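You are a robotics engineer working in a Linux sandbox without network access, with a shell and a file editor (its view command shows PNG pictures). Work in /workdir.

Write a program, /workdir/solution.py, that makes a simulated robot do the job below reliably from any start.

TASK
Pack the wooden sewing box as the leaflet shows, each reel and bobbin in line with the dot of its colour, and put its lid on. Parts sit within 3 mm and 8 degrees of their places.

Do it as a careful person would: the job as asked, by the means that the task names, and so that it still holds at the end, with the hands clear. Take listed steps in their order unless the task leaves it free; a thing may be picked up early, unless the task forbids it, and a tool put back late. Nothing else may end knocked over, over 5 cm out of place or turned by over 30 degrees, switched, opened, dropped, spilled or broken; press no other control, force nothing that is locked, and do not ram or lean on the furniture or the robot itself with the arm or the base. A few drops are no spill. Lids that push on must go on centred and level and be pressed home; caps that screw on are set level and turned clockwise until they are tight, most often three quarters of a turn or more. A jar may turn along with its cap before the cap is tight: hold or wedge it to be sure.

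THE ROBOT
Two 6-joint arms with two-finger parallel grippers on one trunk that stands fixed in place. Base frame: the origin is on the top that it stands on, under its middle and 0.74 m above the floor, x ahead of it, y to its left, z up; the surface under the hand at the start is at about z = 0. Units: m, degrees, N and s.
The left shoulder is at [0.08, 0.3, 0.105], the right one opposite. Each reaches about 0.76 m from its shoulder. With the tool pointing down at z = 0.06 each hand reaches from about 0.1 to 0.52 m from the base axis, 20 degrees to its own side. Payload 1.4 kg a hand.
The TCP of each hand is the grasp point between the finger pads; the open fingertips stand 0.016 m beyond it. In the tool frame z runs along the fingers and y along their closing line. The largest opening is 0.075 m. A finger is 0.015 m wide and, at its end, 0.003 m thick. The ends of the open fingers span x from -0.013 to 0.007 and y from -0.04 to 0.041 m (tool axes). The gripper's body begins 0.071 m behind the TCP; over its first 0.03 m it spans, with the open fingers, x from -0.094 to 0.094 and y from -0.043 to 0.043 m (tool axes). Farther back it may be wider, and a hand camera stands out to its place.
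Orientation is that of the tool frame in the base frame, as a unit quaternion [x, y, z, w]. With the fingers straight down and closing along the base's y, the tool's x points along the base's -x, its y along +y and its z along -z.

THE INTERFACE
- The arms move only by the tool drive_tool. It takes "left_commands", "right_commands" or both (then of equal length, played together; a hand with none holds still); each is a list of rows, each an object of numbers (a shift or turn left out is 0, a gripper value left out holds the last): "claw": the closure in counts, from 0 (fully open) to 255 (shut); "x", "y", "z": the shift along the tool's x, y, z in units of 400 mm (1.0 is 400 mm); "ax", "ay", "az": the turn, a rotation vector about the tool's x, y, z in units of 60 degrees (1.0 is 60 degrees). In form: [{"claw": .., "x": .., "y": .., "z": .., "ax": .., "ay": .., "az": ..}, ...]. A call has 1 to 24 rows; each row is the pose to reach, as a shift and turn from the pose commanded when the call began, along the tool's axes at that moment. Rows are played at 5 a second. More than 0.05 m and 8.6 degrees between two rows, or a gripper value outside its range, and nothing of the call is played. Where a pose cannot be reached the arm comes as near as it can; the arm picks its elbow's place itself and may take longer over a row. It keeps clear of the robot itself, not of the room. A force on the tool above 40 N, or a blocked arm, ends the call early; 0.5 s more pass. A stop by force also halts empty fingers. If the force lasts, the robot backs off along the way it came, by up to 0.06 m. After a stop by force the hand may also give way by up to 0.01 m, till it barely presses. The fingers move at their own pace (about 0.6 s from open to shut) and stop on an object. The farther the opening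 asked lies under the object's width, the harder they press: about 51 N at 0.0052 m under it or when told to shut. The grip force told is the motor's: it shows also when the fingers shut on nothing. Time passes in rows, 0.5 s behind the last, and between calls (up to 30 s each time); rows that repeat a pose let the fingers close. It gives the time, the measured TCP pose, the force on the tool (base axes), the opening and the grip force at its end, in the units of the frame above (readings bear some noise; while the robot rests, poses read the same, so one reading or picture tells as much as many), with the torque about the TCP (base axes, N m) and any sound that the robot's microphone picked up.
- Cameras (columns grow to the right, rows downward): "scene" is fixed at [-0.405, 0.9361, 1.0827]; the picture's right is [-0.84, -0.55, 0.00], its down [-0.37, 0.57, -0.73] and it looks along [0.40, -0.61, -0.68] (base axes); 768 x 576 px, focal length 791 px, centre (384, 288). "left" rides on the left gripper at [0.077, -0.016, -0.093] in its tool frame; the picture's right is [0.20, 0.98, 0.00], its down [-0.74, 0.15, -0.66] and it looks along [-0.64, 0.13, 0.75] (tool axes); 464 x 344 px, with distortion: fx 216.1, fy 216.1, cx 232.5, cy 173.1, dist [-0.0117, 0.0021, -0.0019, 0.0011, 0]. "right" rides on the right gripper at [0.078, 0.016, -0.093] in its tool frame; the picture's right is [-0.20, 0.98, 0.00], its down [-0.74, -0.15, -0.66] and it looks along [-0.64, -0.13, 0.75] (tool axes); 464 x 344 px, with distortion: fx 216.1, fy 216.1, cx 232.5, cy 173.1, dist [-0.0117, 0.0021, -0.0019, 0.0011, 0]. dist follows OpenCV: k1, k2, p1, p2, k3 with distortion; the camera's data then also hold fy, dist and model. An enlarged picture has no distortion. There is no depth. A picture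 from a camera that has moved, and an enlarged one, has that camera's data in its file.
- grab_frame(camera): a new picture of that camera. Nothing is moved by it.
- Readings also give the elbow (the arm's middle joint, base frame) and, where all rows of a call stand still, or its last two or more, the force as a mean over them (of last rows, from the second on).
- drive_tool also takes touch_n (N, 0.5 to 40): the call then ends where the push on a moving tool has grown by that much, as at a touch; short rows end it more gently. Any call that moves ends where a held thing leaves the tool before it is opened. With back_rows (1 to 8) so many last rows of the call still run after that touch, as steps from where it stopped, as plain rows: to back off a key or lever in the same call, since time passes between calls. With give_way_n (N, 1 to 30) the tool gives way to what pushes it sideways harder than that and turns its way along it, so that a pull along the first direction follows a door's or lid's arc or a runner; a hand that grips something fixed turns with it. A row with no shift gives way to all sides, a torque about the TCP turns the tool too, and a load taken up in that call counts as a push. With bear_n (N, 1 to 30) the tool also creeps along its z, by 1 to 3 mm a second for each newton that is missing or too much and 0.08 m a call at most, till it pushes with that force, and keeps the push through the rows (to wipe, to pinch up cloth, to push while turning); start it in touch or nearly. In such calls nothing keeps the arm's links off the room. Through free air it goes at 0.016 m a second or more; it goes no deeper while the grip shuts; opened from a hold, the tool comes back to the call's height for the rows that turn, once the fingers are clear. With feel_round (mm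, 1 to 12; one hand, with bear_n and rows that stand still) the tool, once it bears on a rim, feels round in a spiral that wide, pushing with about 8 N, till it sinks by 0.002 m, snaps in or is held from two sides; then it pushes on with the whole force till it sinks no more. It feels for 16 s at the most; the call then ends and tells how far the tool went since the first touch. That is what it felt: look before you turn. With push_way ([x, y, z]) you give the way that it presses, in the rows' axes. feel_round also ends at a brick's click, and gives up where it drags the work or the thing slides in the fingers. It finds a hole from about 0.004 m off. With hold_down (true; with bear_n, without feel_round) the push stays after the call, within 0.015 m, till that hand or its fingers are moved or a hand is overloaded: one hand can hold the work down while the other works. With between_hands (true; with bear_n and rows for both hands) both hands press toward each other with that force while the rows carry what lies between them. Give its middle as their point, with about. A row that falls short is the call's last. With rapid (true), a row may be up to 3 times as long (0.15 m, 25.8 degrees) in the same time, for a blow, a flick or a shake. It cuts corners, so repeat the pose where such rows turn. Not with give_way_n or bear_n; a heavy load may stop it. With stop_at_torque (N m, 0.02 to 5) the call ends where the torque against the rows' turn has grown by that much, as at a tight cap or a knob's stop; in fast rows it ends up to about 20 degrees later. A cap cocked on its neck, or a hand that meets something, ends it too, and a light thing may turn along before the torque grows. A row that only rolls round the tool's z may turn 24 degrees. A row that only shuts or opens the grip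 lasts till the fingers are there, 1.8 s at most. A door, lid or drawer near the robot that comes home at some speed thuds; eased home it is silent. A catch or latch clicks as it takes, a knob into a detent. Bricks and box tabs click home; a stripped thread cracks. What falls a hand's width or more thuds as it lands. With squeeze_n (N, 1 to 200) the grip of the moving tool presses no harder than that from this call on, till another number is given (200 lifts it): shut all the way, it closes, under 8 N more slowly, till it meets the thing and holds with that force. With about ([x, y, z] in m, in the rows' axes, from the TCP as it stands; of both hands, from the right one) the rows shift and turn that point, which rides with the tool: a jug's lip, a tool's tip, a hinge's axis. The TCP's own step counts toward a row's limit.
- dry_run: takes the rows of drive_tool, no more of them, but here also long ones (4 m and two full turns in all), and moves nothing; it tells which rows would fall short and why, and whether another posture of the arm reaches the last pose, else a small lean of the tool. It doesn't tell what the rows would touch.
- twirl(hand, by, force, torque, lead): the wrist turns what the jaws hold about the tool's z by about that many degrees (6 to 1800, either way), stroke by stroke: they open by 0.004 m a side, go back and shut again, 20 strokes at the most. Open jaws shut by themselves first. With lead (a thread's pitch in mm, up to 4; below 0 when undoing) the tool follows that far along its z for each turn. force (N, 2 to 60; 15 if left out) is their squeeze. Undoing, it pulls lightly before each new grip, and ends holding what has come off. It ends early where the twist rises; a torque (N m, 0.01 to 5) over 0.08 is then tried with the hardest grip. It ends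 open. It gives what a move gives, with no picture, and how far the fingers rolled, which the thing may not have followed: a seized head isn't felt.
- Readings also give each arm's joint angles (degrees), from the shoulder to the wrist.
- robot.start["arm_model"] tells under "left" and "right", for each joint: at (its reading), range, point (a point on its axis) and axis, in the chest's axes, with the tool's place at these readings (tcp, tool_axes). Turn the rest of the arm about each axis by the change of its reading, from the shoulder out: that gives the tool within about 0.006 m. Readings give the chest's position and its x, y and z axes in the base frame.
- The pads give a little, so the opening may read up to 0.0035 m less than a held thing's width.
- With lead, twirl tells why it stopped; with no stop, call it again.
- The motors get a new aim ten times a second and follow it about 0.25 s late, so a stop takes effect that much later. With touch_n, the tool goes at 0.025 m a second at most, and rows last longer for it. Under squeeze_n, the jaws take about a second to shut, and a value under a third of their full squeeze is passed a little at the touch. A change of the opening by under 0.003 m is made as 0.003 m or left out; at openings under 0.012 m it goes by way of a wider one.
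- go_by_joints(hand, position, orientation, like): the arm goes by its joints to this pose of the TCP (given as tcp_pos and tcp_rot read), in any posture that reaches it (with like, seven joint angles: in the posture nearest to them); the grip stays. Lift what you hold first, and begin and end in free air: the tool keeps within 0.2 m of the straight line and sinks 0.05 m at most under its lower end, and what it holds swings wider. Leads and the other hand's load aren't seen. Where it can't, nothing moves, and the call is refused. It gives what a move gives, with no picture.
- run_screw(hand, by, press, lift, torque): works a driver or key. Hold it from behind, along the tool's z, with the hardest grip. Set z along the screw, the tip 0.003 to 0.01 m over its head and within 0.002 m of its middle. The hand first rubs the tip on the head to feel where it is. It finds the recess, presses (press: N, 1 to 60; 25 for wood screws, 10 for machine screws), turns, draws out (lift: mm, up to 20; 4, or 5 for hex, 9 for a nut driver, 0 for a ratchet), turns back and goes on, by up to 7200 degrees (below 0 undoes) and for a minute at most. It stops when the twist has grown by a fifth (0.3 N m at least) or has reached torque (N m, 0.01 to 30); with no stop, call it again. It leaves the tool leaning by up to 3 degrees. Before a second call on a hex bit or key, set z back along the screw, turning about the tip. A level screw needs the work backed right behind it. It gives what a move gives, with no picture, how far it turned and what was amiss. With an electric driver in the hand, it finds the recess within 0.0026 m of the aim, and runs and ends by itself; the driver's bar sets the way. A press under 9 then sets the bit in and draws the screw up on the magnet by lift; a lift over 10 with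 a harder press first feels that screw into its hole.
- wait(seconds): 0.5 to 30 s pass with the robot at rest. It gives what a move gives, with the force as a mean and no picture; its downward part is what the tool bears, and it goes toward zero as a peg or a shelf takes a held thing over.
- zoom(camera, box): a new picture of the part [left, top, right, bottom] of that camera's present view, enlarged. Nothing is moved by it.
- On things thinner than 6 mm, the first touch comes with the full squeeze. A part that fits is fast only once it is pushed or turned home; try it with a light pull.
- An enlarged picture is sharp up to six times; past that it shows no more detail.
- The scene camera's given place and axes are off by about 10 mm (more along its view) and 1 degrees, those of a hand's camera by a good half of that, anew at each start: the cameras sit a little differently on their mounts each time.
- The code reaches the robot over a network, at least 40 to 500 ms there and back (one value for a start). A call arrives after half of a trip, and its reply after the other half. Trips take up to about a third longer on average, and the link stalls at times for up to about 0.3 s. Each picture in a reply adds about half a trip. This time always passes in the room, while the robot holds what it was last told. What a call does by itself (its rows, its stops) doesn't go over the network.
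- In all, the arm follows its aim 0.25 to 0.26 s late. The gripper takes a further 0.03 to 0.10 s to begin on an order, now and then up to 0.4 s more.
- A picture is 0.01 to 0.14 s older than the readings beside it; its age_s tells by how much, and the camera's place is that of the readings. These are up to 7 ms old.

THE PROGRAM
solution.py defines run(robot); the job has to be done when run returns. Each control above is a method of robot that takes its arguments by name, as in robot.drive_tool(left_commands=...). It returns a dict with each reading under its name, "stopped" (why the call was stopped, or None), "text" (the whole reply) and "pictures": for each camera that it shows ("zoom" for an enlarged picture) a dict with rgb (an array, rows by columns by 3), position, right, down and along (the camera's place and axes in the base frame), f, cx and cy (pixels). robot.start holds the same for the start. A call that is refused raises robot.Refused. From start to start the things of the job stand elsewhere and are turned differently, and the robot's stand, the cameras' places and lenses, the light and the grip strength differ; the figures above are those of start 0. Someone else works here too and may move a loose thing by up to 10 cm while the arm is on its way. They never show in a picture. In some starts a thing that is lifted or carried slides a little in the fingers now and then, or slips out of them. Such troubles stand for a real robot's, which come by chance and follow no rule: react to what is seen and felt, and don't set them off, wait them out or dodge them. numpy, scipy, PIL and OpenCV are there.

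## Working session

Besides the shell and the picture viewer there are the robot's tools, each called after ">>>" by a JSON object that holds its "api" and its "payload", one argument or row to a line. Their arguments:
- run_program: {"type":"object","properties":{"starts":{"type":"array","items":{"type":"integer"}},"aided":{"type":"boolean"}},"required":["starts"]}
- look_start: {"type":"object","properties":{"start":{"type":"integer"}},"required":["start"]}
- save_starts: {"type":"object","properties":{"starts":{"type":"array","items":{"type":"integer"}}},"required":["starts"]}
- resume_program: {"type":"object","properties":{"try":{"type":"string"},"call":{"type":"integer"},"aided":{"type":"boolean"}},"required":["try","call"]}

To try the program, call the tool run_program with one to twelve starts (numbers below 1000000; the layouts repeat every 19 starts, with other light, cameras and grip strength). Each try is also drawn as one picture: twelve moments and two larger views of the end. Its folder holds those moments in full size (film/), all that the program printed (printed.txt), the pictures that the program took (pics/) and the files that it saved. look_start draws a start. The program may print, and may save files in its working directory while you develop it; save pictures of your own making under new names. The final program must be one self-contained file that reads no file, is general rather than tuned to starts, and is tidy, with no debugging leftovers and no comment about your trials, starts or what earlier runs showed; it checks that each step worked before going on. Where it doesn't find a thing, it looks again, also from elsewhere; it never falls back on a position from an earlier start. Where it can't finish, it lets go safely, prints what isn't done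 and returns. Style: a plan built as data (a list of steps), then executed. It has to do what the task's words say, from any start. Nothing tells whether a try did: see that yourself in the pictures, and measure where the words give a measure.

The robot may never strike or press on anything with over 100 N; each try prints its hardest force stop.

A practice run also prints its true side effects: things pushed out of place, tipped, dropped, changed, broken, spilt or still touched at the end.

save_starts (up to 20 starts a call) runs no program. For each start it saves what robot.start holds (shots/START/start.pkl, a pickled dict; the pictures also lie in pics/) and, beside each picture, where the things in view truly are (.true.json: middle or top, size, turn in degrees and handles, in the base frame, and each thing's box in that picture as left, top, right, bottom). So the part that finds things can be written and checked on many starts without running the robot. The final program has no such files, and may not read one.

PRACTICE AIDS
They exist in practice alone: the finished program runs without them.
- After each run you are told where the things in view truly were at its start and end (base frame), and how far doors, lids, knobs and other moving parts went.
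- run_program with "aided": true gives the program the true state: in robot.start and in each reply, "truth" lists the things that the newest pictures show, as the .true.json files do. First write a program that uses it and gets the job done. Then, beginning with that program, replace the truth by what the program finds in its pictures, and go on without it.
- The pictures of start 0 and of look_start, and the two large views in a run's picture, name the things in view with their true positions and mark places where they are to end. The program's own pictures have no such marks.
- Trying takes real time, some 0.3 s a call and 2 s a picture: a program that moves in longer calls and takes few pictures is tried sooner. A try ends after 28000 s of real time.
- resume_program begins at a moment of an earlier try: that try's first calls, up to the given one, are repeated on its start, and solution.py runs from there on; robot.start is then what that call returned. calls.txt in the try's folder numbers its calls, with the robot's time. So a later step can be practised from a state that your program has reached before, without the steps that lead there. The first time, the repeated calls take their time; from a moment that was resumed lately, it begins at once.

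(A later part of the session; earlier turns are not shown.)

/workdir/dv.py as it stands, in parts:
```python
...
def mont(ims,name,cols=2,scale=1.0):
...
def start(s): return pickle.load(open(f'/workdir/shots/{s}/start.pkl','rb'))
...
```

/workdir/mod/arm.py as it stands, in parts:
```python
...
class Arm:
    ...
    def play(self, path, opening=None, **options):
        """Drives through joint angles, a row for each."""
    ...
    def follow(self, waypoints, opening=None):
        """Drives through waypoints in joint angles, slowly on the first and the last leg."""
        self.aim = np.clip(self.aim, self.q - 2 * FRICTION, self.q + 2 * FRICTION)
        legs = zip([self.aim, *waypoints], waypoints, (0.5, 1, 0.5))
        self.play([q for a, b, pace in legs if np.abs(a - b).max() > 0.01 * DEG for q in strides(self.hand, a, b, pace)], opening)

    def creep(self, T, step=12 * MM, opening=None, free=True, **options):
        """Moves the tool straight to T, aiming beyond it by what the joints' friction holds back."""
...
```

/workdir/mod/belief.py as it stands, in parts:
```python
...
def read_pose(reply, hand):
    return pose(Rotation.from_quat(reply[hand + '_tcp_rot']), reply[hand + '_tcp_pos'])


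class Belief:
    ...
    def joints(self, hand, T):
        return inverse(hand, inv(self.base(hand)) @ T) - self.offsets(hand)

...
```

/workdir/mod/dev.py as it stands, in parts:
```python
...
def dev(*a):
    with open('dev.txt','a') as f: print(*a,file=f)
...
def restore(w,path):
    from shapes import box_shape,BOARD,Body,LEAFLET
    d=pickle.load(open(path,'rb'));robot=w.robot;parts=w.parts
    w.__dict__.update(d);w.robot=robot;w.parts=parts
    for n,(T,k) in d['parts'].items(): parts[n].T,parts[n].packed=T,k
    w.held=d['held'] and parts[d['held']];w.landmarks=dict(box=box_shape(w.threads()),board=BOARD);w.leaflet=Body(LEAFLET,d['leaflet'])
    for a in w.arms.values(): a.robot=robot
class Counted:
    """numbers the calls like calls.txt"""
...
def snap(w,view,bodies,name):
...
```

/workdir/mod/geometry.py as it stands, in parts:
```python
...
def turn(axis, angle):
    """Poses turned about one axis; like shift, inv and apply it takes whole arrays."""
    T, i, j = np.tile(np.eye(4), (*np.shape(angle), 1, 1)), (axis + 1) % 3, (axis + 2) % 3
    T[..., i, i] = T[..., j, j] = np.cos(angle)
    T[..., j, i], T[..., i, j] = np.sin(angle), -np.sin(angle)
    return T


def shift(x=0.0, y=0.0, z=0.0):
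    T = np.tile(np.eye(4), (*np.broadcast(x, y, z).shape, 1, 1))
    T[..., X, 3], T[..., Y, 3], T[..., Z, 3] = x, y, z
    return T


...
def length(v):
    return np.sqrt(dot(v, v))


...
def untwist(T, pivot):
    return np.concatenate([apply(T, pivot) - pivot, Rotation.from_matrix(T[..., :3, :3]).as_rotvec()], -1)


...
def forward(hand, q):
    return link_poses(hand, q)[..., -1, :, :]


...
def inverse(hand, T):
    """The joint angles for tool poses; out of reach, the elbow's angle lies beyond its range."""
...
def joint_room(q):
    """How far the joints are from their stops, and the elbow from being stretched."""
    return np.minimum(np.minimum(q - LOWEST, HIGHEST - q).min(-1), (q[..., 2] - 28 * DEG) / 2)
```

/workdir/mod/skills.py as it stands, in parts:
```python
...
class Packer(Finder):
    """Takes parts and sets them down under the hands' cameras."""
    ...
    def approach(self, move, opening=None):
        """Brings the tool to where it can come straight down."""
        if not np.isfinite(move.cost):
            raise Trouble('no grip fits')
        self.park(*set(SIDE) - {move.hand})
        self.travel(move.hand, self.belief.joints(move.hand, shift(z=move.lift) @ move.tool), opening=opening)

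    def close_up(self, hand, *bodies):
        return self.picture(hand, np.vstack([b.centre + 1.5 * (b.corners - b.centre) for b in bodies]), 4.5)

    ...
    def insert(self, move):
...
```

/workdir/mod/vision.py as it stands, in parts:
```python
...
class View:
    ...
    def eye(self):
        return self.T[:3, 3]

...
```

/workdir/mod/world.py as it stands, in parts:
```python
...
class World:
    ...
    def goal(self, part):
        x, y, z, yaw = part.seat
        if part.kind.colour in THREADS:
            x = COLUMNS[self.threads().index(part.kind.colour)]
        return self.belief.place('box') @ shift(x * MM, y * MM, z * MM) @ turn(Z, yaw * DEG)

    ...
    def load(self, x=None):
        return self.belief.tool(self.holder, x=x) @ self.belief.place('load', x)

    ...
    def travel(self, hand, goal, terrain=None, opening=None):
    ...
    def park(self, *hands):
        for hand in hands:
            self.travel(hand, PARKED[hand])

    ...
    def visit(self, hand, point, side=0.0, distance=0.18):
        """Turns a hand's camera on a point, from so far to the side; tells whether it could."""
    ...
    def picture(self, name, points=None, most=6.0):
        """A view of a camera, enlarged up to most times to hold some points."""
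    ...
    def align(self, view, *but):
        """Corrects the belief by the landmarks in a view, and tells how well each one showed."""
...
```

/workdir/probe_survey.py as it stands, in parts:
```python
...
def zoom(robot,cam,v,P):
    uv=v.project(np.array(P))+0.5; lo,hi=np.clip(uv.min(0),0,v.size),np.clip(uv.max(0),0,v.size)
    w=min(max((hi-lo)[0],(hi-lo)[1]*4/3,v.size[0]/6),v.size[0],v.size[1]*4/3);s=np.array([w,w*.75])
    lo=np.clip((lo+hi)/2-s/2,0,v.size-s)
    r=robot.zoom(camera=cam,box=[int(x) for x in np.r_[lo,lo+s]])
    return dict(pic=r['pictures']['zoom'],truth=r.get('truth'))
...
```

```bash
cd /workdir; cat runs/011_start0/dev.txt | cut -c1-170; echo; tail -32 runs/011_start3/dev.txt | cut -c1-170; head -1 runs/011_start3/dev.txt
```

```text
survey 33 67.2 139 {'lid': 0, 'tape measure': np.float64(0.59), 'pincushion': np.float64(0.63), 'needle tube': np.float64(0.81), 'divider': np.float64(0.68), 'yellow reel
red reel 33 67.2 139
  study 0.92 0.73 0.91 [-0.6 -0.2  1.3] tilt 0.3
  take left cost 0.6 room 13.2 above 0.7
  down [ 1.7  1.  -3.6]
  grip 28.9 30.0
  load 0.84 0.54 0.96 [-0.6 -0.1  0.8] [-0.6 -0.3 -2.9]
  put cost 0.1 room 10.3 True
  wide {'box': 0.6801948051948052, 'board': 0.0}
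  load 0.85 0.51 0.95 [-0.2 -0.  -0.8] [-0.6 -1.7 -0.3]
  miss [-1.1  0.3 -1.6] seen [0.1 0.1 0.2] {'box': 0.6413612565445026}
  load 0.86 0.51 0.95 [-0. -0. -0.] [-0.1 -0.1 -0.2]
  miss [ 0.7  1.5 -0.1] seen [ 0.2 -0.2  0.1] {'box': 0.6720430107526881}
  load 0.86 0.48 0.95 [ 0.1 -0.  -0.2] [-0.  -0.1 -0.1]
  miss [ 1.   0.7 -0.4] seen [0.6 1.5 0. ] {'box': 0.6444444444444445}
  load 0.88 0.54 0.95 [ 0.2 -0.   0.9] [ 0.4  1.8 -0.2]
  miss [-1.8 -0.5 -1.3] seen [-0.  -0.1 -0.4] {'box': 0.6555555555555556}
  load 0.89 0.50 0.94 [-0.2  0.  -0.9] [-0.5 -1.8 -0.1]
  miss [ 1.5 -0.5 -0.8] seen [ 0.1 -0.1 -0. ] {'box': 0.6256684491978609}
  load 0.87 0.51 0.94 [-0.  -0.   0.1] [0.1 0.  0.6]
  miss [ 0.9 -0.8  1.6] seen [-0.3 -1.5  0.4] {'box': 0.6292428198433421}
  in [-0.1 -0.4  0.4] [ 1.  -0.3  0. ]
  in [-0.1  0.5  0.7] [0.  0.2 0.8]
blue reel 62 132.2 258
  study 0.94 0.75 0.91 [-0.3 -0.6 -0.7] tilt 0.5
  take left cost 1.1 room 24.9 above -0.8
  down [-1.  -1.7 -1.6]
  grip 28.9 30.0
  load 0.90 0.60 0.99 [-1.3 -0.  -2.4] [ 0.2 -0.4 -0.2]
  put cost 0.7 room 4.2 True
  wide {'box': 0.7482678983833718, 'board': 0.9607843137254902}
  load 0.93 0.58 0.98 [-0.6  0.1 -0.3] [-0.7 -1.7 -0.4]
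  miss [-0.1 -0.6  0.5] seen [0.3 1.5 0.5] {'box': 0.7374701670644391, 'board': 0.0}
  load 0.91 0.65 0.94 [-0.4  0.3  1.1] [0.6 1.  0.9]
  miss [-1.1 -1.1 -1.6] seen [0.1 0.5 0.3] {'box': 0.6640625, 'board': 0.0}
  load 0.95 0.61 0.92 [ 0.2 -0.1 -0.2] [0.3 0.1 0.7]
  miss [ 0.2 -0.9 -1.2] seen [-0.6 -1.3 -0.1] {'box': 0.6513994910941476, 'board': 0.0}
  load 0.95 0.63 0.92 [ 0.   0.  -0.1] [-1.3 -0.2 -2.8]
  miss [ 0.4 -0.8 -0.6] seen [ 0.  -0.5 -0. ] {'box': 0.6917098445595855, 'board': 0.0}
  load 0.95 0.66 0.92 [-0.1  0.   0.2] [0.1 0.1 0.1]
  miss [0.2 1.7 0.8] seen [0.  0.2 0.5] {'box': 0.6547314578005116, 'board': 0.0}
  load 0.92 0.57 0.93 [ 0.3 -0.1 -0.7] [-0.1 -0.6  0. ]
  miss [ 0.6 -0.2  1.7] seen [0.9 1.4 0.1] {'box': 0.6862244897959183, 'board': 0.0}
  in [-0.1 -0.9  0.2] [ 0.9 -0.4  0. ]
  in [0.8 0.6 1. ] [ 0.1 -0.2  0.1]
black reel 89 162.8 334
  study 0.95 0.71 1.00 [ 3.3 -1.4 -1.9] tilt 0.0
  take right cost 5.1 room 20.4 above -1.2
  study 0.92 0.61 1.00 [-3.4  1.2  0.3] tilt 0.2
  take right cost 4.8 room 19.2 above 0.3
  down [-1.3  0.8  0. ]
  grip 29.2 30.0
  load 0.82 0.55 1.00 [ 0.4 -0.3 -1.2] [-0. -2.  1.]
  put cost 4.4 room 38.0 False
black reel 108 201.4 419
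  study 0.80 0.76 1.00 [ 4.  -1.1  0.8] tilt 0.1
  take left cost 0.3 room 50.0 above 0.8
  down [-0.2 -0.3 -0.3]
  grip 29.2 30.0
  load 0.77 0.61 0.92 [-2.2 -0.  -2.5] [ 0.3 -0.1  1.1]
  put cost 0.4 room 5.7 True
  wide {'box': 0.7564402810304449, 'board': 0.9130434782608695}
  load 0.95 0.68 0.92 [ 0.2 -0.1 -0.3] [-0.1 -0.1 -0.4]
  miss [-1.2  0.3 -0.1] seen [0.4 0.6 0.2] {'box': 0.7342342342342343, 'board': 0.0}
  load 0.96 0.67 0.92 [0.1 0.  0. ] [0.2 0.  1. ]
  miss [-1.3  0.4 -0.3] seen [0.3 0.3 0.3] {'box': 0.7388059701492538, 'board': 0.0}
  load 0.96 0.68 0.92 [-0. -0. -0.] [-0.1 -0.  -0.6]
  miss [-1.1  0.2 -1. ] seen [-0.2 -0.3 -0.2] {'box': 0.72544080604534, 'board': 0.0}
  load 0.95 0.68 0.92 [ 0. -0.  0.] [-0.1  0.  -0.4]
  miss [ 0.3 -0.8 -1.1] seen [ 0.  -0.8 -0.3] {'box': 0.7218045112781954, 'board': 0.0}
  load 0.93 0.64 0.92 [-0.9  0.3  0.6] [-0.3 -0.9 -0.4]
  miss [ 1.4 -1.  -0.9] seen [ 0.3 -0.4  0.2] {'box': 0.7190721649484536, 'board': 0.0}
  load 0.94 0.63 0.92 [-0.2  0.1  0.4] [0.1 0.1 0.3]
  miss [0.9 1.2 1.8] seen [0.4 1.6 0.6] {'box': 0.7316455696202532, 'board': 0.0}
  in [ 0.2 -0.9 -2. ] [-0.7  0.6  0.1]
  in [ 0.1  1.2 -0.4] [-0.1  0.1 -0.3]
red bobbin 137 239.7 505
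  study 0.96 0.62 1.00 [ 0.2  0.1 -0.5] tilt 0.1
  take right cost 1.3 room 11.3 above -0.2
  down [-0.9 -0.4 -1. ]
  grip 19.0 20.0
  load 0.86 0.54 0.97 [-1.1 -0.4  1.2] [ 0.5 -0.5  0.3]
  put cost 0.7 room 4.8 True
  wide {'box': 0.6843434343434344}
  load 0.86 0.64 0.97 [-0.2 -0.1  0.3] [-0.   0.2  0. ]
  miss [ 0.8 -1.8 -1.6] seen [ 0.6 -2.  -0.1] {'box': 0.6167664670658682}
  load 0.85 0.61 0.97 [-0.1 -0.   0.1] [ 0.3  0.  -0.2]
  miss [ 1.4 -0.6 -1.5] seen [ 0.  -0.8 -1. ] {'box': 0.728}
  load 0.86 0.59 0.97 [-0.1 -0.1  0.1] [ 0.1  0.1 -0.6]
  miss [0.9 0.6 3.7] seen [-1.6  0.6 -0.6] {'box': 0.6319018404907976}
  load 0.88 0.57 0.97 [-0.1 -0.   0.1] [ 0.  -0.1  0.4]
  miss [ 1.2 -1.6 -3. ] seen [-0.2 -0.3 -0.3] {'box': 0.7184466019417476}
  load 0.82 0.66 0.97 [ 0.4  0.1 -0.5] [-1.2 -0.1 -1.2]
  miss [ 1.1 -1.4 -2.2] seen [ 2.2 -1.2 -0.4] {'box': 0.5510204081632653}
  load 0.88 0.67 0.97 [-0.1 -0.   0.1] [-0.1 -0.  -0.2]
  miss [-1.9  0.9  2.1] seen [-0.2 -0.3 -0.3] {'box': 0.6461538461538462}
  in [1.7 0.4 5.1] [0.8 2.3 2.3]
  in [-0.9  2.   5.6] [1.2 0.3 2.6]
yellow bobbin 165 275.2 592
  study 0.96 0.55 1.00 [-0.2 -0.3  0. ] tilt 0.1
  take right cost 0.8 room 6.8 above -0.0
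  down [-0.9  0.6  0.5]
  grip 19.7 20.0
  load 0.85 0.32 0.98 [-0.6 -0.3 -0.8] [ 0.6 -3.2 -0.3]
  put cost 0.5 room 6.8 True
  wide {'box': 0.6848137535816619, 'board': 0.9083333333333333}
  load 0.89 0.63 0.98 [-2.3 -0.4  2.5] [0.5 1.6 0.5]
  miss [ 0.5 -2.4 -6.1] seen [ 0.6 -0.8 -0.7] {'box': 0.5952380952380952}
  load 0.89 0.62 0.98 [-0.1 -0.   0.1] [-0.5 -0.1 -0.1]
  miss [-0.1  0.7  2.6] seen [ 1.  -0.5 -0.3] {'box': 0.5159817351598174}
  load 0.91 0.58 0.98 [ 0.1  0.  -0.1] [ 0.1  0.1 -0.5]
  miss [0.  1.2 2.5] seen [-1.5  0.7 -0.4] {'box': 0.553921568627451}
  load 0.89 0.62 0.98 [-0.1 -0.   0.2] [ 0.1 -0.  -1.4]
  miss [ 0.8 -0.1  0.7] seen [-0.1  0.1 -0.3] {'box': 0.5925925925925926}
  load 0.90 0.58 0.98 [ 0.1  0.  -0.1] [-0.2  0.  -1.3]
  miss [ 0.5 -0.2  0.6] seen [ 2.  -1.1 -0.4] {'box': 0.5454545454545454}
  in [-0.8 -0.7  4.9] [1.  2.3 3.4]
  in [ 1.1 -1.1  6.9] [2.9 3.2 4.5]
tape measure 189 304.2 666
  study 0.96 0.57 1.00 [-0.8 -1.   1.1] tilt 0.2
  take left cost 0.1 room 30.4 above 0.1
  down [-1.6 -0.  -1.6]
  grip 45.6 48.0
  load 0.95 0.52 0.98 [-0.3  0.  -1.2] [-0.  -0.2  0.5]
  put cost 4.1 room 57.0 False
tape measure 205 335.6 727
  study 0.95 0.41 1.00 [0.3 2.7 1.8] tilt 1.1
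  take left cost 0.1 room 57.0 above 1.8
  down [-0.3  0.   0.5]
  grip 44.9 48.0
  load 0.98 0.43 0.98 [-2.2 -0.  -1.3] [ 0.2 -0.5  0.1]
  put cost 4.1 room 57.0 False
tape measure 219 355.3 767
  study 0.96 0.47 1.00 [-0.8  2.3  2.4] tilt 1.2
  take left cost 0.1 room 55.0 above 2.4
  down [1.  0.8 0.3]
  grip 44.9 48.0
  load 0.98 0.44 0.98 [-1.2 -0.  -0.2] [ 0.1 -0.   0.1]
  put cost 0.0 room 12.3 True
  wide {'box': 0.7028985507246377}
  load 0.62 0.93 0.98 [ 0.1 -0.  -0.2] [-0.2 -0.  -0.5]
  miss [-2.   0.6 -2.3] seen [-0.2 -0.8  0.4] {'box': 0.7651006711409396}
  load 0.55 0.90 0.98 [ 0. -0.  0.] [0.  0.  0.5]
  miss [ 0.9  0.1 -1.4] seen [ 0.2 -0.1 -0.1] {'box': 0.7323943661971831}
  load 0.55 0.92 0.98 [-0.  0. -0.] [0.1 0.  1.1]
  miss [-0.5 -0.4 -0.4] seen [ 0.2 -0.2  0.2] {'box': 0.7013888888888888}
  load 0.58 0.92 0.98 [-0.  -0.   0.1] [-0.  -0.  -0.4]
  miss [-0.6 -0.1  0.3] seen [-0.2 -0.4 -0.1] {'box': 0.7465753424657534}
  load 0.54 0.90 0.98 [-0. -0. -0.] [-0.1  0.  -1. ]
  miss [ 0.4  0.3 -1.4] seen [0.2 0.4 0. ] {'box': 0.782608695652174}
  in [-1.2 -0.2  0.2] [-0.9 -0.7  0. ]

  down [ 0.8 -0.4  0.9]
  grip 28.799999999999997 30.0
  load 0.86 0.54 1.00 [-1.   0.2 -1.6] [ 0.  -0.6 -0.2]
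  put cost 0.5 room 5.7 True
  wide {'box': 0.7396907216494846, 'board': 0.7536231884057971}
  load 0.93 0.56 1.00 [-0.8  0.1  0.2] [-0.2 -1.6 -0.2]
  miss [-1.2 -3.6  0.5] seen [-0.5 -1.6 -0.1] {'box': 0.779291553133515, 'board': 0.881578947368421}
  load 0.89 0.67 0.96 [-0.   0.   0.3] [-0.2  0.6 -0.7]
  miss [ 0.1  0.7 -1. ] seen [ 0.3  1.8 -0. ] {'box': 0.7354651162790697, 'board': 0.0}
  load 0.91 0.65 0.94 [ 0. -0.  0.] [0.1 0.1 0.3]
  miss [0.  0.1 0.2] seen [-0.1 -1.1 -0. ] {'box': 0.7029411764705882, 'board': 0.0}
  in [-0.2  0.2 -0.7] [ 0.8 -0.8  1. ]
  in [-0.3 -0.1  0.1] [-2.5 -0.3  0. ]
black reel 77 132.2 256
  study 0.87 0.65 1.00 [-0.6 -0.9 -0.8] tilt 0.0
  take left cost 0.9 room 26.0 above -0.5
  down [-1.1 -2.1 -0.9]
  grip 28.799999999999997 30.0
  load 0.90 0.53 1.00 [0.1 0.3 1.9] [ 0.1 -0.4 -0.1]
  put cost 0.4 room 7.9 True
  wide {'box': 0.7249417249417249, 'board': 0.8160919540229885}
  load 0.94 0.51 1.00 [-0.8  0.2  0.2] [-0.2 -1.6 -0.1]
  miss [-0.4 -1.2  1.5] seen [-0.  -0.2  0.2] {'box': 0.7514677103718199, 'board': 0.0}
  load 0.95 0.55 1.00 [-0. -0.  0.] [0.2 0.1 0.1]
  miss [-0.   0.4 -0.3] seen [0.1 0.8 0.1] {'box': 0.7552301255230126, 'board': 0.0}
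  in [-0.   1.   0.2] [ 0.6 -0.4 -0.4]
  in [-0.3 -0.8  1.3] [ 0.1 -0.6  0.7]
red bobbin 95 157.3 314
  study 0.96 0.55 1.00 [-3.4 -5.1  2.2] tilt 1.6
  take left cost 0.5 room 47.0 above 2.6
  down [ 2.6  2.5 19.3]
  grip 0.0 20.0
survey 31 55.2 106 {'lid': 0, 'tape measure': np.float64(0.75), 'pincushion': np.float64(0.66), 'needle tube': np.float64(0.74), 'divider': np.float64(0.63), 'yellow reel': np.float64(0.76), 'blue reel': np.float64(0.75), 'red reel': np.float64(0.79), 'black reel': np.float64(0.83), 'white reel': np.float64(0.7), 'chalk': np.float64(0.8), 'thimble': np.float64(0.76), 'yellow bobbin': np.float64(0.68), 'blue bobbin': np.float64(0.71), 'red bobbin': np.float64(0.79), 'black bobbin': np.float64(0.81), 'white bobbin': np.float64(0.81)}
```

```bash
cd /workdir; ls runs/011_start0/*.jpg runs/011_start0/*.pkl| xargs -n1 basename | tr '\n' ' '; cat >> dv.py <<'E'
def show(run,pats,name='a',cols=2,scale=1.0):
    fs=[f for p in pats for f in sorted(glob.glob(f'/workdir/runs/{run}/{p}'))]
    print([f.split('/')[-1] for f in fs]);mont([np.array(Image.open(f).convert('RGB')) for f in fs],name,cols,scale)
E
python -c "
from dv import *
show('011_start0',['*insert_red_reel*','*insert_blue*','*insert*bobbin*'])"; ls runs/011_start0/pics | tail -3; grep -c . runs/011_start3/calls.txt
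```

```text
0038_study_red_reel.jpg 0058_insert_red_reel.jpg 0066_study_blue_reel.jpg 0085_insert_blue_reel.jpg 0092_study_black_reel.jpg 0097_study_black_reel.jpg 0113_study_black_reel.jpg 0133_insert_black_reel.jpg 0142_study_red_bobbin.jpg 0161_insert_red_bobbin.jpg 0168_study_yellow_bobbin.jpg 0185_insert_yellow_bobbin.jpg 0194_study_tape_measure.jpg 0208_study_tape_measure.jpg 0222_study_tape_measure.jpg 0240_insert_tape_measure.jpg state137.pkl state165.pkl state189.pkl state243.pkl state33.pkl state62.pkl state89.pkl ['0058_insert_red_reel.jpg', '0085_insert_blue_reel.jpg', '0161_insert_red_bobbin.jpg', '0185_insert_yellow_bobbin.jpg']
270_zoom.png
272_zoom.json
272_zoom.png
103
```

View /workdir/v/a.png

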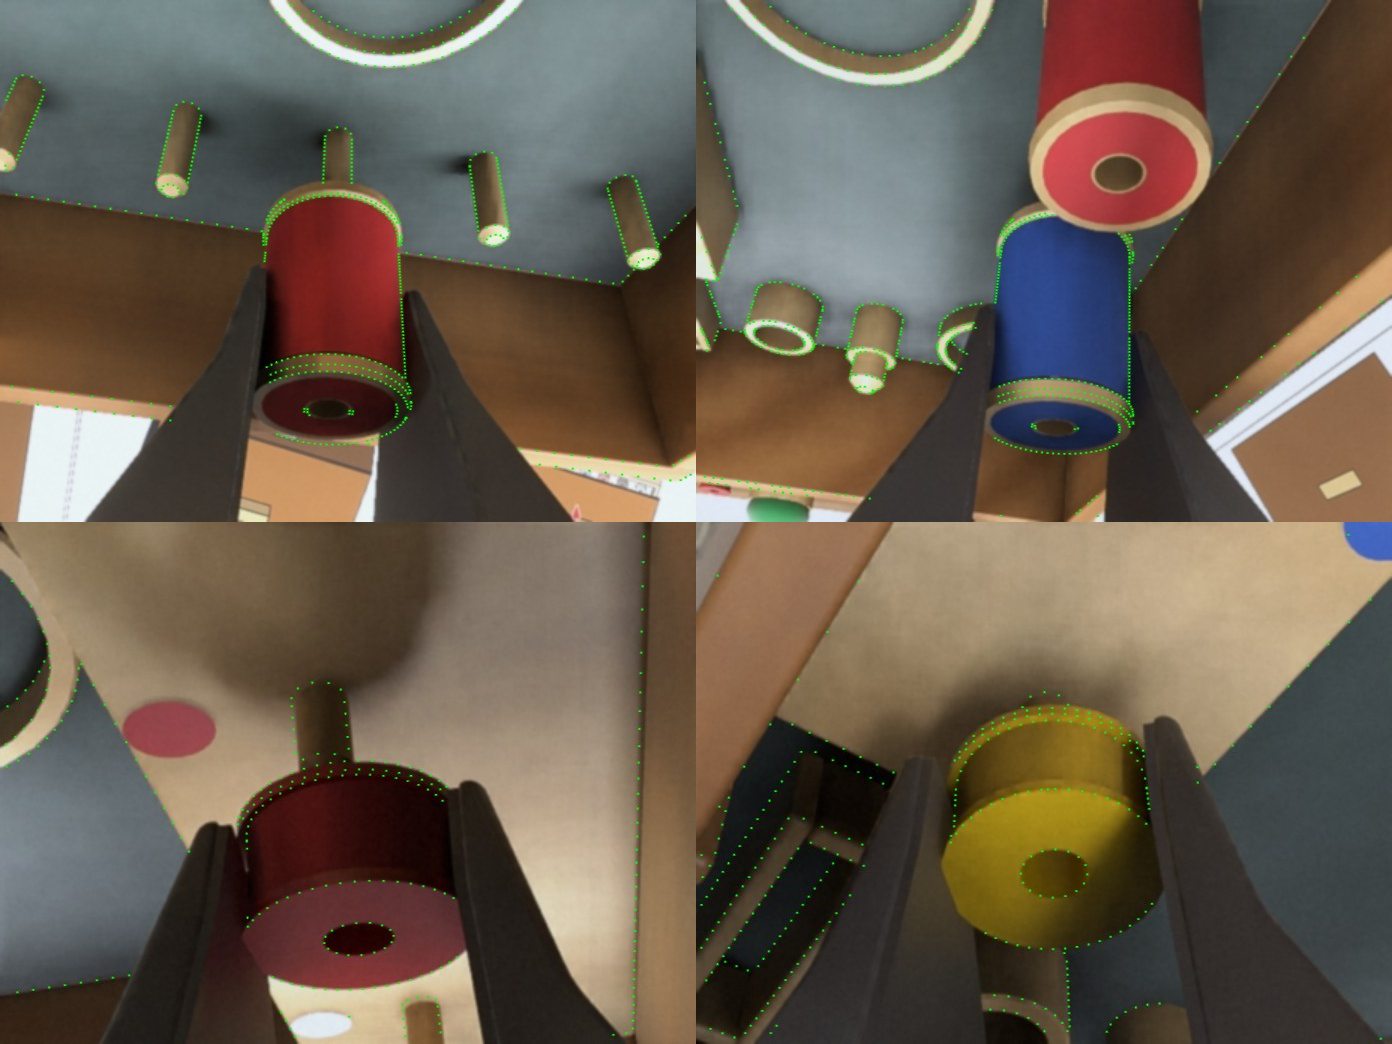

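```bash
cd /workdir
cat > solution.py <<'E'
import sys,pickle,time; sys.path.insert(0,'/workdir/mod')
from skills import *
class R:
    def __init__(s,r): s.r=r; s.start=pickle.load(open('/workdir/shots/0/start.pkl','rb'));s.Refused=r.Refused
    def __getattr__(s,k): return getattr(s.r,k)
def run(robot):
    robot=Counted(R(robot),243);w=Packer(robot);restore(w,'/workdir/runs/011_start0/state243.pkl')
    for n in ('red bobbin','yellow bobbin'):
        p=w.parts[n]
        for side in (-.9,.9):
            w.visit('left',w.goal(p)[:3,3],side,0.1);dev(w.align(w.picture('left')))
            snap(w,w.close_up('left',p.body),[p.body],n)
E
```

```text
(no output)
```

>>> {"api": "resume_program", "payload": {
  "try": "011_start0",
  "call": 243
}}

```text
start 0: the program ran to its end; ended at 399 s after 12 calls; force stops 0; side effects: none; picture: runs/012_start0/film.png
truly, at the start (base frame, m): wooden sewing box middle [0.365, 0.13, 0.034], turned -90.0 degrees; cotton reel middle [0.512, -0.3, 0.022], turned -55.0 degrees; plastic bobbin middle [0.106, -0.069, 0.006], turned 118.0 degrees; cotton reel middle [0.375, -0.258, 0.028], turned -90.0 degrees; plastic bobbin middle [0.381, -0.162, 0.012], turned 155.0 degrees; cotton reel middle [0.415, -0.055, 0.028], turned 77.0 degrees; plastic bobbin middle [0.266, -0.224, 0.012], turned -117.0 degrees; cotton reel middle [0.414, -0.109, 0.028], turned 5.0 degrees; cotton reel middle [0.435, -0.258, 0.028], turned -90.0 degrees; plastic bobbin middle [0.315, -0.258, 0.012], turned -90.0 degrees; pink tape measure middle [0.275, -0.077, 0.015], turned 57.0 degrees; green pincushion middle [0.315, -0.196, 0.026], turned -90.0 degrees; purple needle tube middle [0.393, -0.208, 0.032], turned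 159.0 degrees; blue marking chalk middle [0.375, -0.072, 0.026], turned -90.0 degrees; wooden divider middle [0.487, -0.165, 0.031], turned 0.0 degrees; sewing box lid middle [0.333, 0.403, 0.024], turned 179.0 degrees
truly, at the end (base frame, m): wooden sewing box middle [0.365, 0.13, 0.034], turned -90.0 degrees; cotton reel middle [0.512, -0.3, 0.022], turned -55.0 degrees; plastic bobbin middle [0.106, -0.069, 0.006], turned 118.0 degrees; cotton reel middle [0.415, 0.202, 0.03], turned -30.0 degrees; plastic bobbin middle [0.381, -0.162, 0.012], turned 155.0 degrees; cotton reel middle [0.415, 0.164, 0.03], turned 80.0 degrees; plastic bobbin middle [0.309, 0.165, 0.043], turned -59.0 degrees; cotton reel middle [0.415, 0.127, 0.03], turned -39.0 degrees; cotton reel middle [0.435, -0.258, 0.028], turned -90.0 degrees; plastic bobbin middle [0.305, 0.093, 0.043], turned 165.0 degrees; pink tape measure middle [0.362, 0.164, 0.017], turned 122.0 degrees; green pincushion middle [0.315, -0.196, 0.026], turned -90.0 degrees; brass thimble middle [0.335, -0.035, 0.011], turned -16.0 degrees; purple needle tube middle [0.393, -0.208, 0.032], turned 159.0 degrees; blue marking chalk middle [0.375, -0.072, 0.026], turned -90.0 degrees; wooden divider middle [0.487, -0.165, 0.031], turned 0.0 degrees
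```

```bash
cd /workdir; python -c "
from dv import *
show('012_start0',['0*.jpg'],scale=.8)"; cat runs/012_start0/dev.txt
```

```text
['0246_red_bobbin.jpg', '0249_red_bobbin.jpg', '0252_yellow_bobbin.jpg', '0255_yellow_bobbin.jpg']
{'box': 0.7277227722772277, 'board': 0.9090909090909091}
{'box': 0.7489361702127659, 'board': 0.0}
{'box': 0.8213399503722084, 'board': 0.9492753623188406}
{'box': 0.7683215130023641, 'board': 0.8571428571428571}
```

View /workdir/v/a.png

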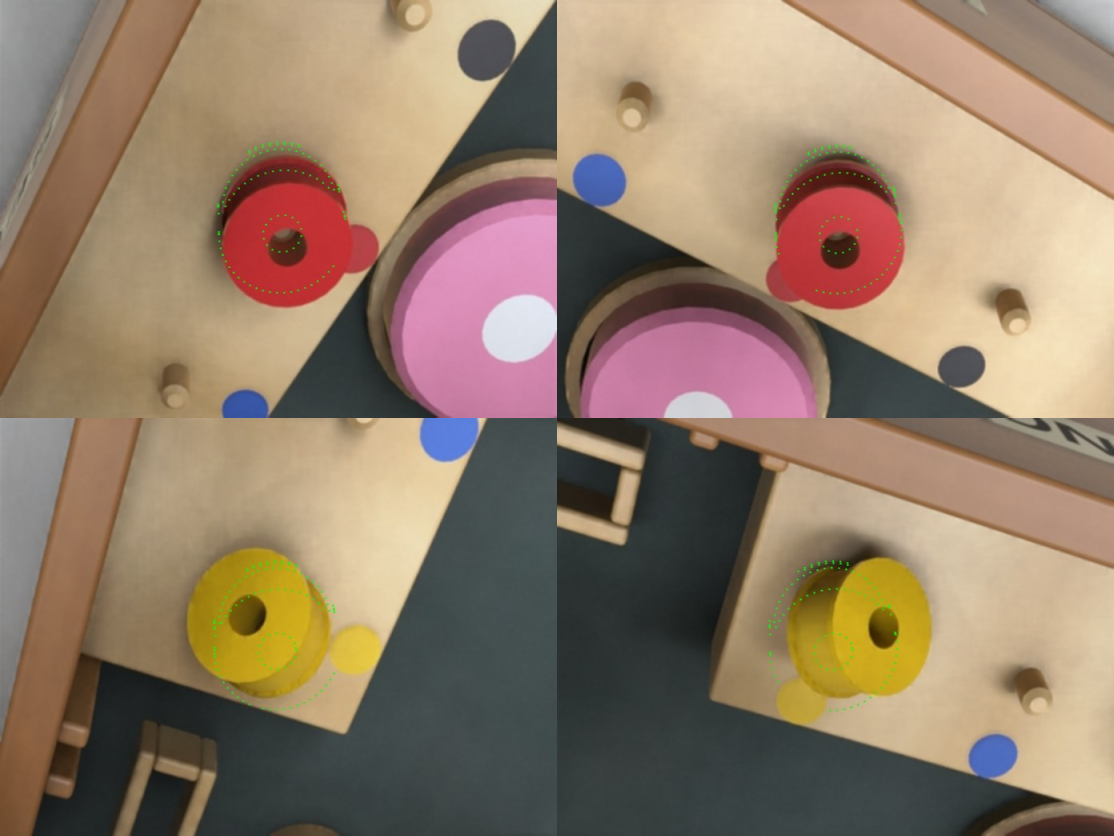

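```bash
cd /workdir; cat > solution.py <<'E'
import sys,pickle,time; sys.path.insert(0,'/workdir/mod')
from skills import *
class R:
    def __init__(s,r): s.r=r; s.start=pickle.load(open('/workdir/shots/0/start.pkl','rb'));s.Refused=r.Refused
    def __getattr__(s,k): return getattr(s.r,k)
def tr(robot):
    dev([(t['centre'],t['tilt']) for t in robot.grab_frame(camera='left')['truth'] if 'bobbin' in t['name'] and t['centre'][2]>.03])
def run(robot):
    robot=Counted(R(robot),243);w=Packer(robot);restore(w,'/workdir/runs/011_start0/state243.pkl')
    a=w.arms['left']
    for n in ('red bobbin','yellow bobbin'):
        p=w.parts[n];g=w.goal(p)
        T=shift(*g[:3,3])@turn(Y,np.pi)@shift(z=-.016-.012)@shift(y=-.006)
        w.travel('left',w.belief.joints('left',shift(z=.04)@T),opening=0.0);w.align(w.picture('left'));tr(robot)
        for z in (15,10,8,6,4,2,0,-2,-4,-6,-9,-12):
            a.creep(shift(z=z*MM)@T,.03,free=z>8) if z>6 else a.play([w.belief.joints('left',shift(z=z*MM)@T)])
            dev(z,(a.tool-T)[:3,3]/MM,a.force)
        a.creep(shift(z=.03)@T);tr(robot)
E
```

```text
(no output)
```

>>> {"api": "resume_program", "payload": {
  "try": "011_start0",
  "call": 243,
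  "aided": true
}}

```text
start 0: the program ran to its end; ended at 410 s after 34 calls; force stops 0; side effects: none; picture: runs/013_start0/film.png
truly, at the start (base frame, m): wooden sewing box middle [0.365, 0.13, 0.034], turned -90.0 degrees; cotton reel middle [0.512, -0.3, 0.022], turned -55.0 degrees; plastic bobbin middle [0.106, -0.069, 0.006], turned 118.0 degrees; cotton reel middle [0.375, -0.258, 0.028], turned -90.0 degrees; plastic bobbin middle [0.381, -0.162, 0.012], turned 155.0 degrees; cotton reel middle [0.415, -0.055, 0.028], turned 77.0 degrees; plastic bobbin middle [0.266, -0.224, 0.012], turned -117.0 degrees; cotton reel middle [0.414, -0.109, 0.028], turned 5.0 degrees; cotton reel middle [0.435, -0.258, 0.028], turned -90.0 degrees; plastic bobbin middle [0.315, -0.258, 0.012], turned -90.0 degrees; pink tape measure middle [0.275, -0.077, 0.015], turned 57.0 degrees; green pincushion middle [0.315, -0.196, 0.026], turned -90.0 degrees; purple needle tube middle [0.393, -0.208, 0.032], turned 159.0 degrees; blue marking chalk middle [0.375, -0.072, 0.026], turned -90.0 degrees; wooden divider middle [0.487, -0.165, 0.031], turned 0.0 degrees; sewing box lid middle [0.333, 0.403, 0.024], turned 179.0 degrees
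truly, at the end (base frame, m): wooden sewing box middle [0.365, 0.13, 0.034], turned -90.0 degrees; cotton reel middle [0.512, -0.3, 0.022], turned -55.0 degrees; plastic bobbin middle [0.106, -0.069, 0.006], turned 118.0 degrees; cotton reel middle [0.415, 0.202, 0.03], turned -30.0 degrees; plastic bobbin middle [0.381, -0.162, 0.012], turned 155.0 degrees; cotton reel middle [0.415, 0.164, 0.03], turned 80.0 degrees; plastic bobbin middle [0.309, 0.163, 0.042], turned -57.0 degrees; cotton reel middle [0.415, 0.127, 0.03], turned -39.0 degrees; cotton reel middle [0.435, -0.258, 0.028], turned -90.0 degrees; plastic bobbin middle [0.302, 0.094, 0.043], turned 144.0 degrees; pink tape measure middle [0.362, 0.164, 0.017], turned 122.0 degrees; green pincushion middle [0.315, -0.196, 0.026], turned -90.0 degrees; brass thimble middle [0.335, -0.035, 0.011], turned -16.0 degrees; purple needle tube middle [0.393, -0.208, 0.032], turned 159.0 degrees; blue marking chalk middle [0.375, -0.072, 0.026], turned -90.0 degrees; wooden divider middle [0.487, -0.165, 0.031], turned 0.0 degrees
```

```bash
cd /workdir; cat runs/013_start0/dev.txt
```

```text
[([0.309, 0.165, 0.043], 0), ([0.305, 0.093, 0.043], 44)]
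15 [ 0.2  0.7 15.5] [1.3 0.5 0.5]
10 [-0.7 -0.5 10.6] [-2.8  0.5 -0.9]
8 [0.6 0.6 8.1] [ 2.7 -1.8 -0.3]
6 [0.1 0.1 7.9] [0.7 0.1 0.1]
4 [ 1.  -0.6  6.6] [ 0.3 -1.5  0.7]
2 [ 0.6 -0.2  4.5] [-0.1 -0.3  0. ]
0 [ 0.9 -0.6  4.1] [ 0.1 -0.4  1.6]
-2 [ 0.8 -1.6  2.9] [ 0.7 -2.2  3.5]
-4 [ 0.9 -2.1  1.8] [ 0.2 -1.7  2.8]
-6 [ 0.6 -3.5  0.6] [ 0.7 -1.7  3.8]
-9 [ 1.  -3.3  0.1] [1.3 1.  6. ]
-12 [ 0.9 -3.4 -0.1] [1.4 0.3 8.5]
[([0.309, 0.163, 0.042], 20), ([0.305, 0.093, 0.043], 44)]
[([0.309, 0.163, 0.042], 20), ([0.305, 0.093, 0.043], 44)]
15 [-0.1 -0.4 15.5] [ 0.8 -0.7  0.6]
10 [ 0.3 -0.1 11.3] [ 0.3 -0.9  1.1]
8 [ 0.2 -0.7  7.8] [-0.3 -0.5  1.2]
6 [ 0.5 -1.1  8.1] [0.  0.4 0.2]
4 [-0.7 -0.2  5.6] [ 1.  -0.9 -0.1]
2 [-0.4 -0.6  4.3] [1.  0.7 0. ]
0 [ 0.1 -1.9  2.8] [ 1.7 -1.5  1.2]
-2 [ 0.7 -1.8  1.5] [ 0.6 -0.9  1.2]
-4 [ 0.8 -2.4 -0.1] [0.9 0.  0.6]
-6 [ 0.8 -3.3 -2.6] [0.2 0.1 0.6]
-9 [-0.7 -1.7 -7.2] [ 1.2 -0.3  0.3]
-12 [-0.6 -2.1 -9.5] [-0.4 -0.7  0.6]
[([0.309, 0.163, 0.042], 20), ([0.302, 0.094, 0.043], 45)]
```

```bash
cd /workdir; sed -n 159,166p runs/011_start0/calls.txt; cat > solution.py <<'E'
import sys,pickle,time; sys.path.insert(0,'/workdir/mod')
from skills import *
def tr(robot):
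    dev([(t['centre'],t['tilt']) for t in robot.grab_frame(camera='right')['truth'] if 'bobbin' in t['name'] and t['centre'][2]>.03])
def run(robot):
    T0=read_pose(robot.start,'right');tr(robot)
    d=T0[:3,:3].T@(0,0,-.003)/.4
    for k in range(12):
        r=robot.drive_tool(right_commands=[dict(x=d[0]*f,y=d[1]*f,z=d[2]*f) for f in (.5,1)])
        dev(k,(read_pose(r,'right')-T0)[:3,3]/MM,r['right_contact_force'],r['stopped'])
        if k%3==2: tr(robot)
    robot.zoom(camera='right',box=[150,100,310,220])
E
```

```text
159 269.3 s zoom
160 270.3 s drive_tool
161 270.4 s zoom
162 272.2 s drive_tool
163 273.2 s drive_tool
164 274.2 s drive_tool
165 275.2 s drive_tool
166 281.3 s drive_tool
```

>>> {"api": "resume_program", "payload": {
  "try": "011_start0",
  "call": 163,
  "aided": true
}}

```text
start 0: the program ran to its end; ended at 286 s after 18 calls; force stops 0; side effects: kit box is still touched; kit bobbin red is still touched; picture: runs/014_start0/film.png
truly, at the start (base frame, m): wooden sewing box middle [0.365, 0.13, 0.034], turned -90.0 degrees; cotton reel middle [0.512, -0.3, 0.022], turned -55.0 degrees; plastic bobbin middle [0.106, -0.069, 0.006], turned 118.0 degrees; cotton reel middle [0.375, -0.258, 0.028], turned -90.0 degrees; plastic bobbin middle [0.381, -0.162, 0.012], turned 155.0 degrees; cotton reel middle [0.415, -0.055, 0.028], turned 77.0 degrees; plastic bobbin middle [0.266, -0.224, 0.012], turned -117.0 degrees; cotton reel middle [0.414, -0.109, 0.028], turned 5.0 degrees; cotton reel middle [0.435, -0.258, 0.028], turned -90.0 degrees; plastic bobbin middle [0.315, -0.258, 0.012], turned -90.0 degrees; pink tape measure middle [0.275, -0.077, 0.015], turned 57.0 degrees; green pincushion middle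 [0.315, -0.196, 0.026], turned -90.0 degrees; purple needle tube middle [0.393, -0.208, 0.032], turned 159.0 degrees; blue marking chalk middle [0.375, -0.072, 0.026], turned -90.0 degrees; wooden divider middle [0.487, -0.165, 0.031], turned 0.0 degrees; sewing box lid middle [0.333, 0.403, 0.024], turned 179.0 degrees
truly, at the end (base frame, m): wooden sewing box middle [0.365, 0.13, 0.034], turned -90.0 degrees; plastic bobbin middle [0.106, -0.069, 0.006], turned 118.0 degrees; cotton reel middle [0.415, 0.202, 0.03], turned -30.0 degrees; plastic bobbin middle [0.381, -0.162, 0.012], turned 155.0 degrees; cotton reel middle [0.415, 0.164, 0.03], turned 80.0 degrees; plastic bobbin middle [0.309, 0.164, 0.038], turned -59.0 degrees; cotton reel middle [0.415, 0.127, 0.03], turned -39.0 degrees; cotton reel middle [0.435, -0.258, 0.028], turned -90.0 degrees; green pincushion middle [0.315, -0.196, 0.026], turned -90.0 degrees; purple needle tube middle [0.393, -0.208, 0.032], turned 159.0 degrees; blue marking chalk middle [0.375, -0.072, 0.026], turned -90.0 degrees; sewing box lid middle [0.333, 0.403, 0.024], turned 179.0 degrees; parts board middle [0.338, 0.44, 0.005], turned -93.0 degrees; leaflet middle [0.627, 0.16, 0.133], turned -89.0 degrees; parts board middle [0.365, -0.165, 0.01], turned -90.0 degrees; yellow t-shirt middle [0.362, 0.741, 0.032], its own corners (two of the hem, then the upper outer ends) [[0.441, 0.745, 0.001], [0.369, 0.737, 0.001], [0.313, 0.839, 0.001], [0.417, 0.664, 0.001]], the middle of its top edge [0.278, 0.764, 0.005], 20% lying open
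```

```bash
cd /workdir; cat runs/014_start0/dev.txt
```

```text
[([0.309, 0.165, 0.043], 0)]
0 [-0.2 -0.2 -0.9] [-0.4, 0.1, 3.5] None
1 [-0.4 -0.2 -0.4] [3.6, 3.6, 5.1] None
2 [-0.4 -0.4 -1.2] [-0.1, -0.3, 3.7] None
[([0.309, 0.164, 0.042], 1)]
3 [ 0.1 -0.3 -2.9] [0.5, 0.6, 5.1] None
4 [-0.4 -0.3 -3.8] [-0.2, -0.7, 7.5] None
5 [-0.3 -0.2 -4.5] [-1.5, -0.5, 5.9] None
[([0.309, 0.164, 0.039], 1)]
6 [-0.3 -0.3 -5.2] [0.6, -0.3, 7.3] None
7 [-0.2 -0.4 -5.7] [-1.1, -2.4, 8.3] None
8 [-0.6 -0.2 -5.7] [-1.0, -0.3, 8.9] None
[([0.309, 0.164, 0.038], 1)]
9 [-0.1 -0.5 -6.1] [-0.7, -2.8, 10.5] None
10 [ 0.6 -1.  -6.8] [-2.1, -6.8, 7.7] None
11 [-0.2 -0.4 -6.5] [-1.5, -3.3, 9.6] None
[([0.309, 0.164, 0.038], 1)]
```

```bash
cd /workdir; python - <<'E'
from dv import *
for s in (0,5):
  L=pickle.load(open(f'runs/010_start{s}/log.pkl','rb'));A=[];b=[]
  for q0,p,q,f in L:
    T=forward('left',q);J=untwist(forward('left',q+1e-6*np.eye(6))@inv(T),T[:3,3]).T/1e-6
    A.append((inv(J.T)*(p[-1]-q))[:3]);b.append(f)
  A=np.vstack(A);b=np.concatenate(b);K,res,*_=np.linalg.lstsq(A,b,rcond=None);print(K,np.std(b),np.std(b-A@K))
E
python - <<'E'
import pickle
r=pickle.load(open('/workdir/shots/0/start.pkl','rb'));print(r.keys());print(r['arm_model']['left'] if 0 else '');print(r['text'][:1500])
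E
```

```text
[-19.844  -6.999  -9.43   -8.744  16.43    9.59 ] 0.9493134296186486 0.9245414586693218
[-11.439  -7.653 -12.689  -2.309 -18.258  16.14 ] 0.9956144188327398 0.9656756727404457
dict_keys(['stopped', 'text', 'time', 'left_tcp_pos', 'left_tcp_rot', 'left_contact_force', 'left_torque', 'left_opening', 'left_gripper_force', 'left_joint angles', 'left_elbow', 'right_tcp_pos', 'right_tcp_rot', 'right_contact_force', 'right_torque', 'right_opening', 'right_gripper_force', 'right_joint angles', 'right_elbow', 'chest position', 'chest axes', 'pictures', 'arm_model'])

time: 0.0
left_tcp_pos: [0.3981, 0.296, 0.1081]
left_tcp_rot: [0.0, 1.0, -0.003, -0.009]
left_contact_force: [0.5, 0.5, -0.2]
left_torque: [0.01, 0.0, -0.04]
left_opening: 0.0751
left_gripper_force: 0.1
left_joint angles: [0.4, 25.7, 0.0, 77.0, 78.3, 89.7, 0.4]
left_elbow: [0.194, 0.299, 0.3429]
right_tcp_pos: [0.3979, -0.2967, 0.1168]
right_tcp_rot: [0.0, 1.0, 0.003, -0.017]
right_contact_force: [-1.3, 0.1, -0.6]
right_torque: [0.02, -0.02, -0.02]
right_opening: 0.0751
right_gripper_force: 0.2
right_joint angles: [0.4, 26.6, 0.0, 74.0, 81.4, 89.7, 0.4]
right_elbow: [0.1979, -0.2991, 0.341]
chest position: [0.0, 0.0001, 0.1051]
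chest axes: [[1.0, 0.0, 0.0], [0.0, 1.0, 0.0], [0.0, 0.0, 1.0]]
```

```bash
cd /workdir
cat > solution.py <<'E'
import sys,pickle,time; sys.path.insert(0,'/workdir/mod')
from skills import *
def run(robot):
    robot=Counted(robot);w=Packer(robot);out=[];rng=np.random.default_rng(0)
    for h in SIDE:
        w.arms[h].follow([w.arms[h].q-np.array([0,20,0,0,0,0])*DEG])
    w.park(*SIDE)
    for h in SIDE:
        w.park(*SIDE);a=w.arms[h];n=0
        w.travel(h,inverse(h,shift(.22,-.05,.13)@turn(Z,-SIDE[h]*.9)@turn(Y,np.pi)))
        while n<150:
            p=np.array([rng.uniform(0.02,.16),rng.uniform(-.22,.08),.012])
            o=p-SHOULDER[h];T=shift(*p)@turn(Z,np.arctan2(o[1],o[0])+rng.uniform(-1.6,1.6))@turn(Y,np.pi-rng.uniform(-.4,.7))
            q=inverse(h,T);up=inverse(h,shift(z=.06)@T)
            if min(joint_room(q),joint_room(up))<2*DEG or length(p[:2])<.075: continue
            rows=forward(h,np.array([(a.aim+up)/2+np.array([0,-.3,0,0,0,0]),up,q]))
            steps=untwist(inv(forward(h,a.aim))@rows,np.zeros(3))/np.repeat([0.4,60*DEG],3)
            try: r=robot.dry_run(**{h+'_commands':[dict(zip(('x','y','z','ax','ay','az'),s.tolist())) for s in steps]})
            except robot.Refused as e: r={'text':'REF '+str(e)}
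            out.append((h,q,w.belief.q['left' if h=='right' else 'right'],r));n+=1
    pickle.dump(out,open('dry.pkl','wb'))
E
```

```text
(no output)
```

>>> {"api": "run_program", "payload": {
  "starts": [3]
}}

```text
start 3: the program ran to its end; ended at 44 s after 310 calls; force stops 0; side effects: none; picture: runs/015_start3/film.png
truly, at the start (base frame, m): wooden sewing box middle [0.392, 0.233, 0.034], turned -89.0 degrees; cotton reel middle [0.522, -0.092, 0.022], turned 2.0 degrees; plastic bobbin middle [0.3, -0.195, 0.006], turned 71.0 degrees; cotton reel middle [0.349, -0.156, 0.028], turned -169.0 degrees; plastic bobbin middle [0.323, 0.024, 0.012], turned 91.0 degrees; cotton reel middle [0.435, 0.028, 0.028], turned -90.0 degrees; plastic bobbin middle [0.081, -0.132, 0.006], turned -105.0 degrees; cotton reel middle [0.435, -0.034, 0.028], turned -90.0 degrees; plastic bobbin middle [0.187, 0.032, 0.006], turned -115.0 degrees; cotton reel middle [0.39, -0.094, 0.028], turned 174.0 degrees; plastic bobbin middle [0.338, -0.044, 0.012], turned -122.0 degrees; pink tape measure middle [0.124, -0.021, 0.009], turned -153.0 degrees; green pincushion middle [0.315, -0.096, 0.026], turned -90.0 degrees; brass thimble middle [0.418, 0.066, 0.011], turned -17.0 degrees; purple needle tube middle [0.451, -0.096, 0.032], turned 14.0 degrees; blue marking chalk middle [0.375, 0.028, 0.026], turned -90.0 degrees
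truly, at the end (base frame, m): wooden sewing box middle [0.392, 0.233, 0.034], turned -89.0 degrees; cotton reel middle [0.522, -0.092, 0.022], turned 2.0 degrees; plastic bobbin middle [0.3, -0.195, 0.006], turned 71.0 degrees; cotton reel middle [0.349, -0.156, 0.028], turned -169.0 degrees; plastic bobbin middle [0.323, 0.024, 0.012], turned 91.0 degrees; cotton reel middle [0.435, 0.028, 0.028], turned -90.0 degrees; plastic bobbin middle [0.081, -0.132, 0.006], turned -105.0 degrees; cotton reel middle [0.435, -0.034, 0.028], turned -90.0 degrees; plastic bobbin middle [0.187, 0.032, 0.006], turned -115.0 degrees; cotton reel middle [0.39, -0.094, 0.028], turned 174.0 degrees; plastic bobbin middle [0.338, -0.044, 0.012], turned -122.0 degrees; pink tape measure middle [0.124, -0.021, 0.009], turned -153.0 degrees; green pincushion middle [0.315, -0.096, 0.026], turned -90.0 degrees; brass thimble middle [0.418, 0.066, 0.011], turned -17.0 degrees; purple needle tube middle [0.451, -0.096, 0.032], turned 14.0 degrees; blue marking chalk middle [0.375, 0.028, 0.026], turned -90.0 degrees
```

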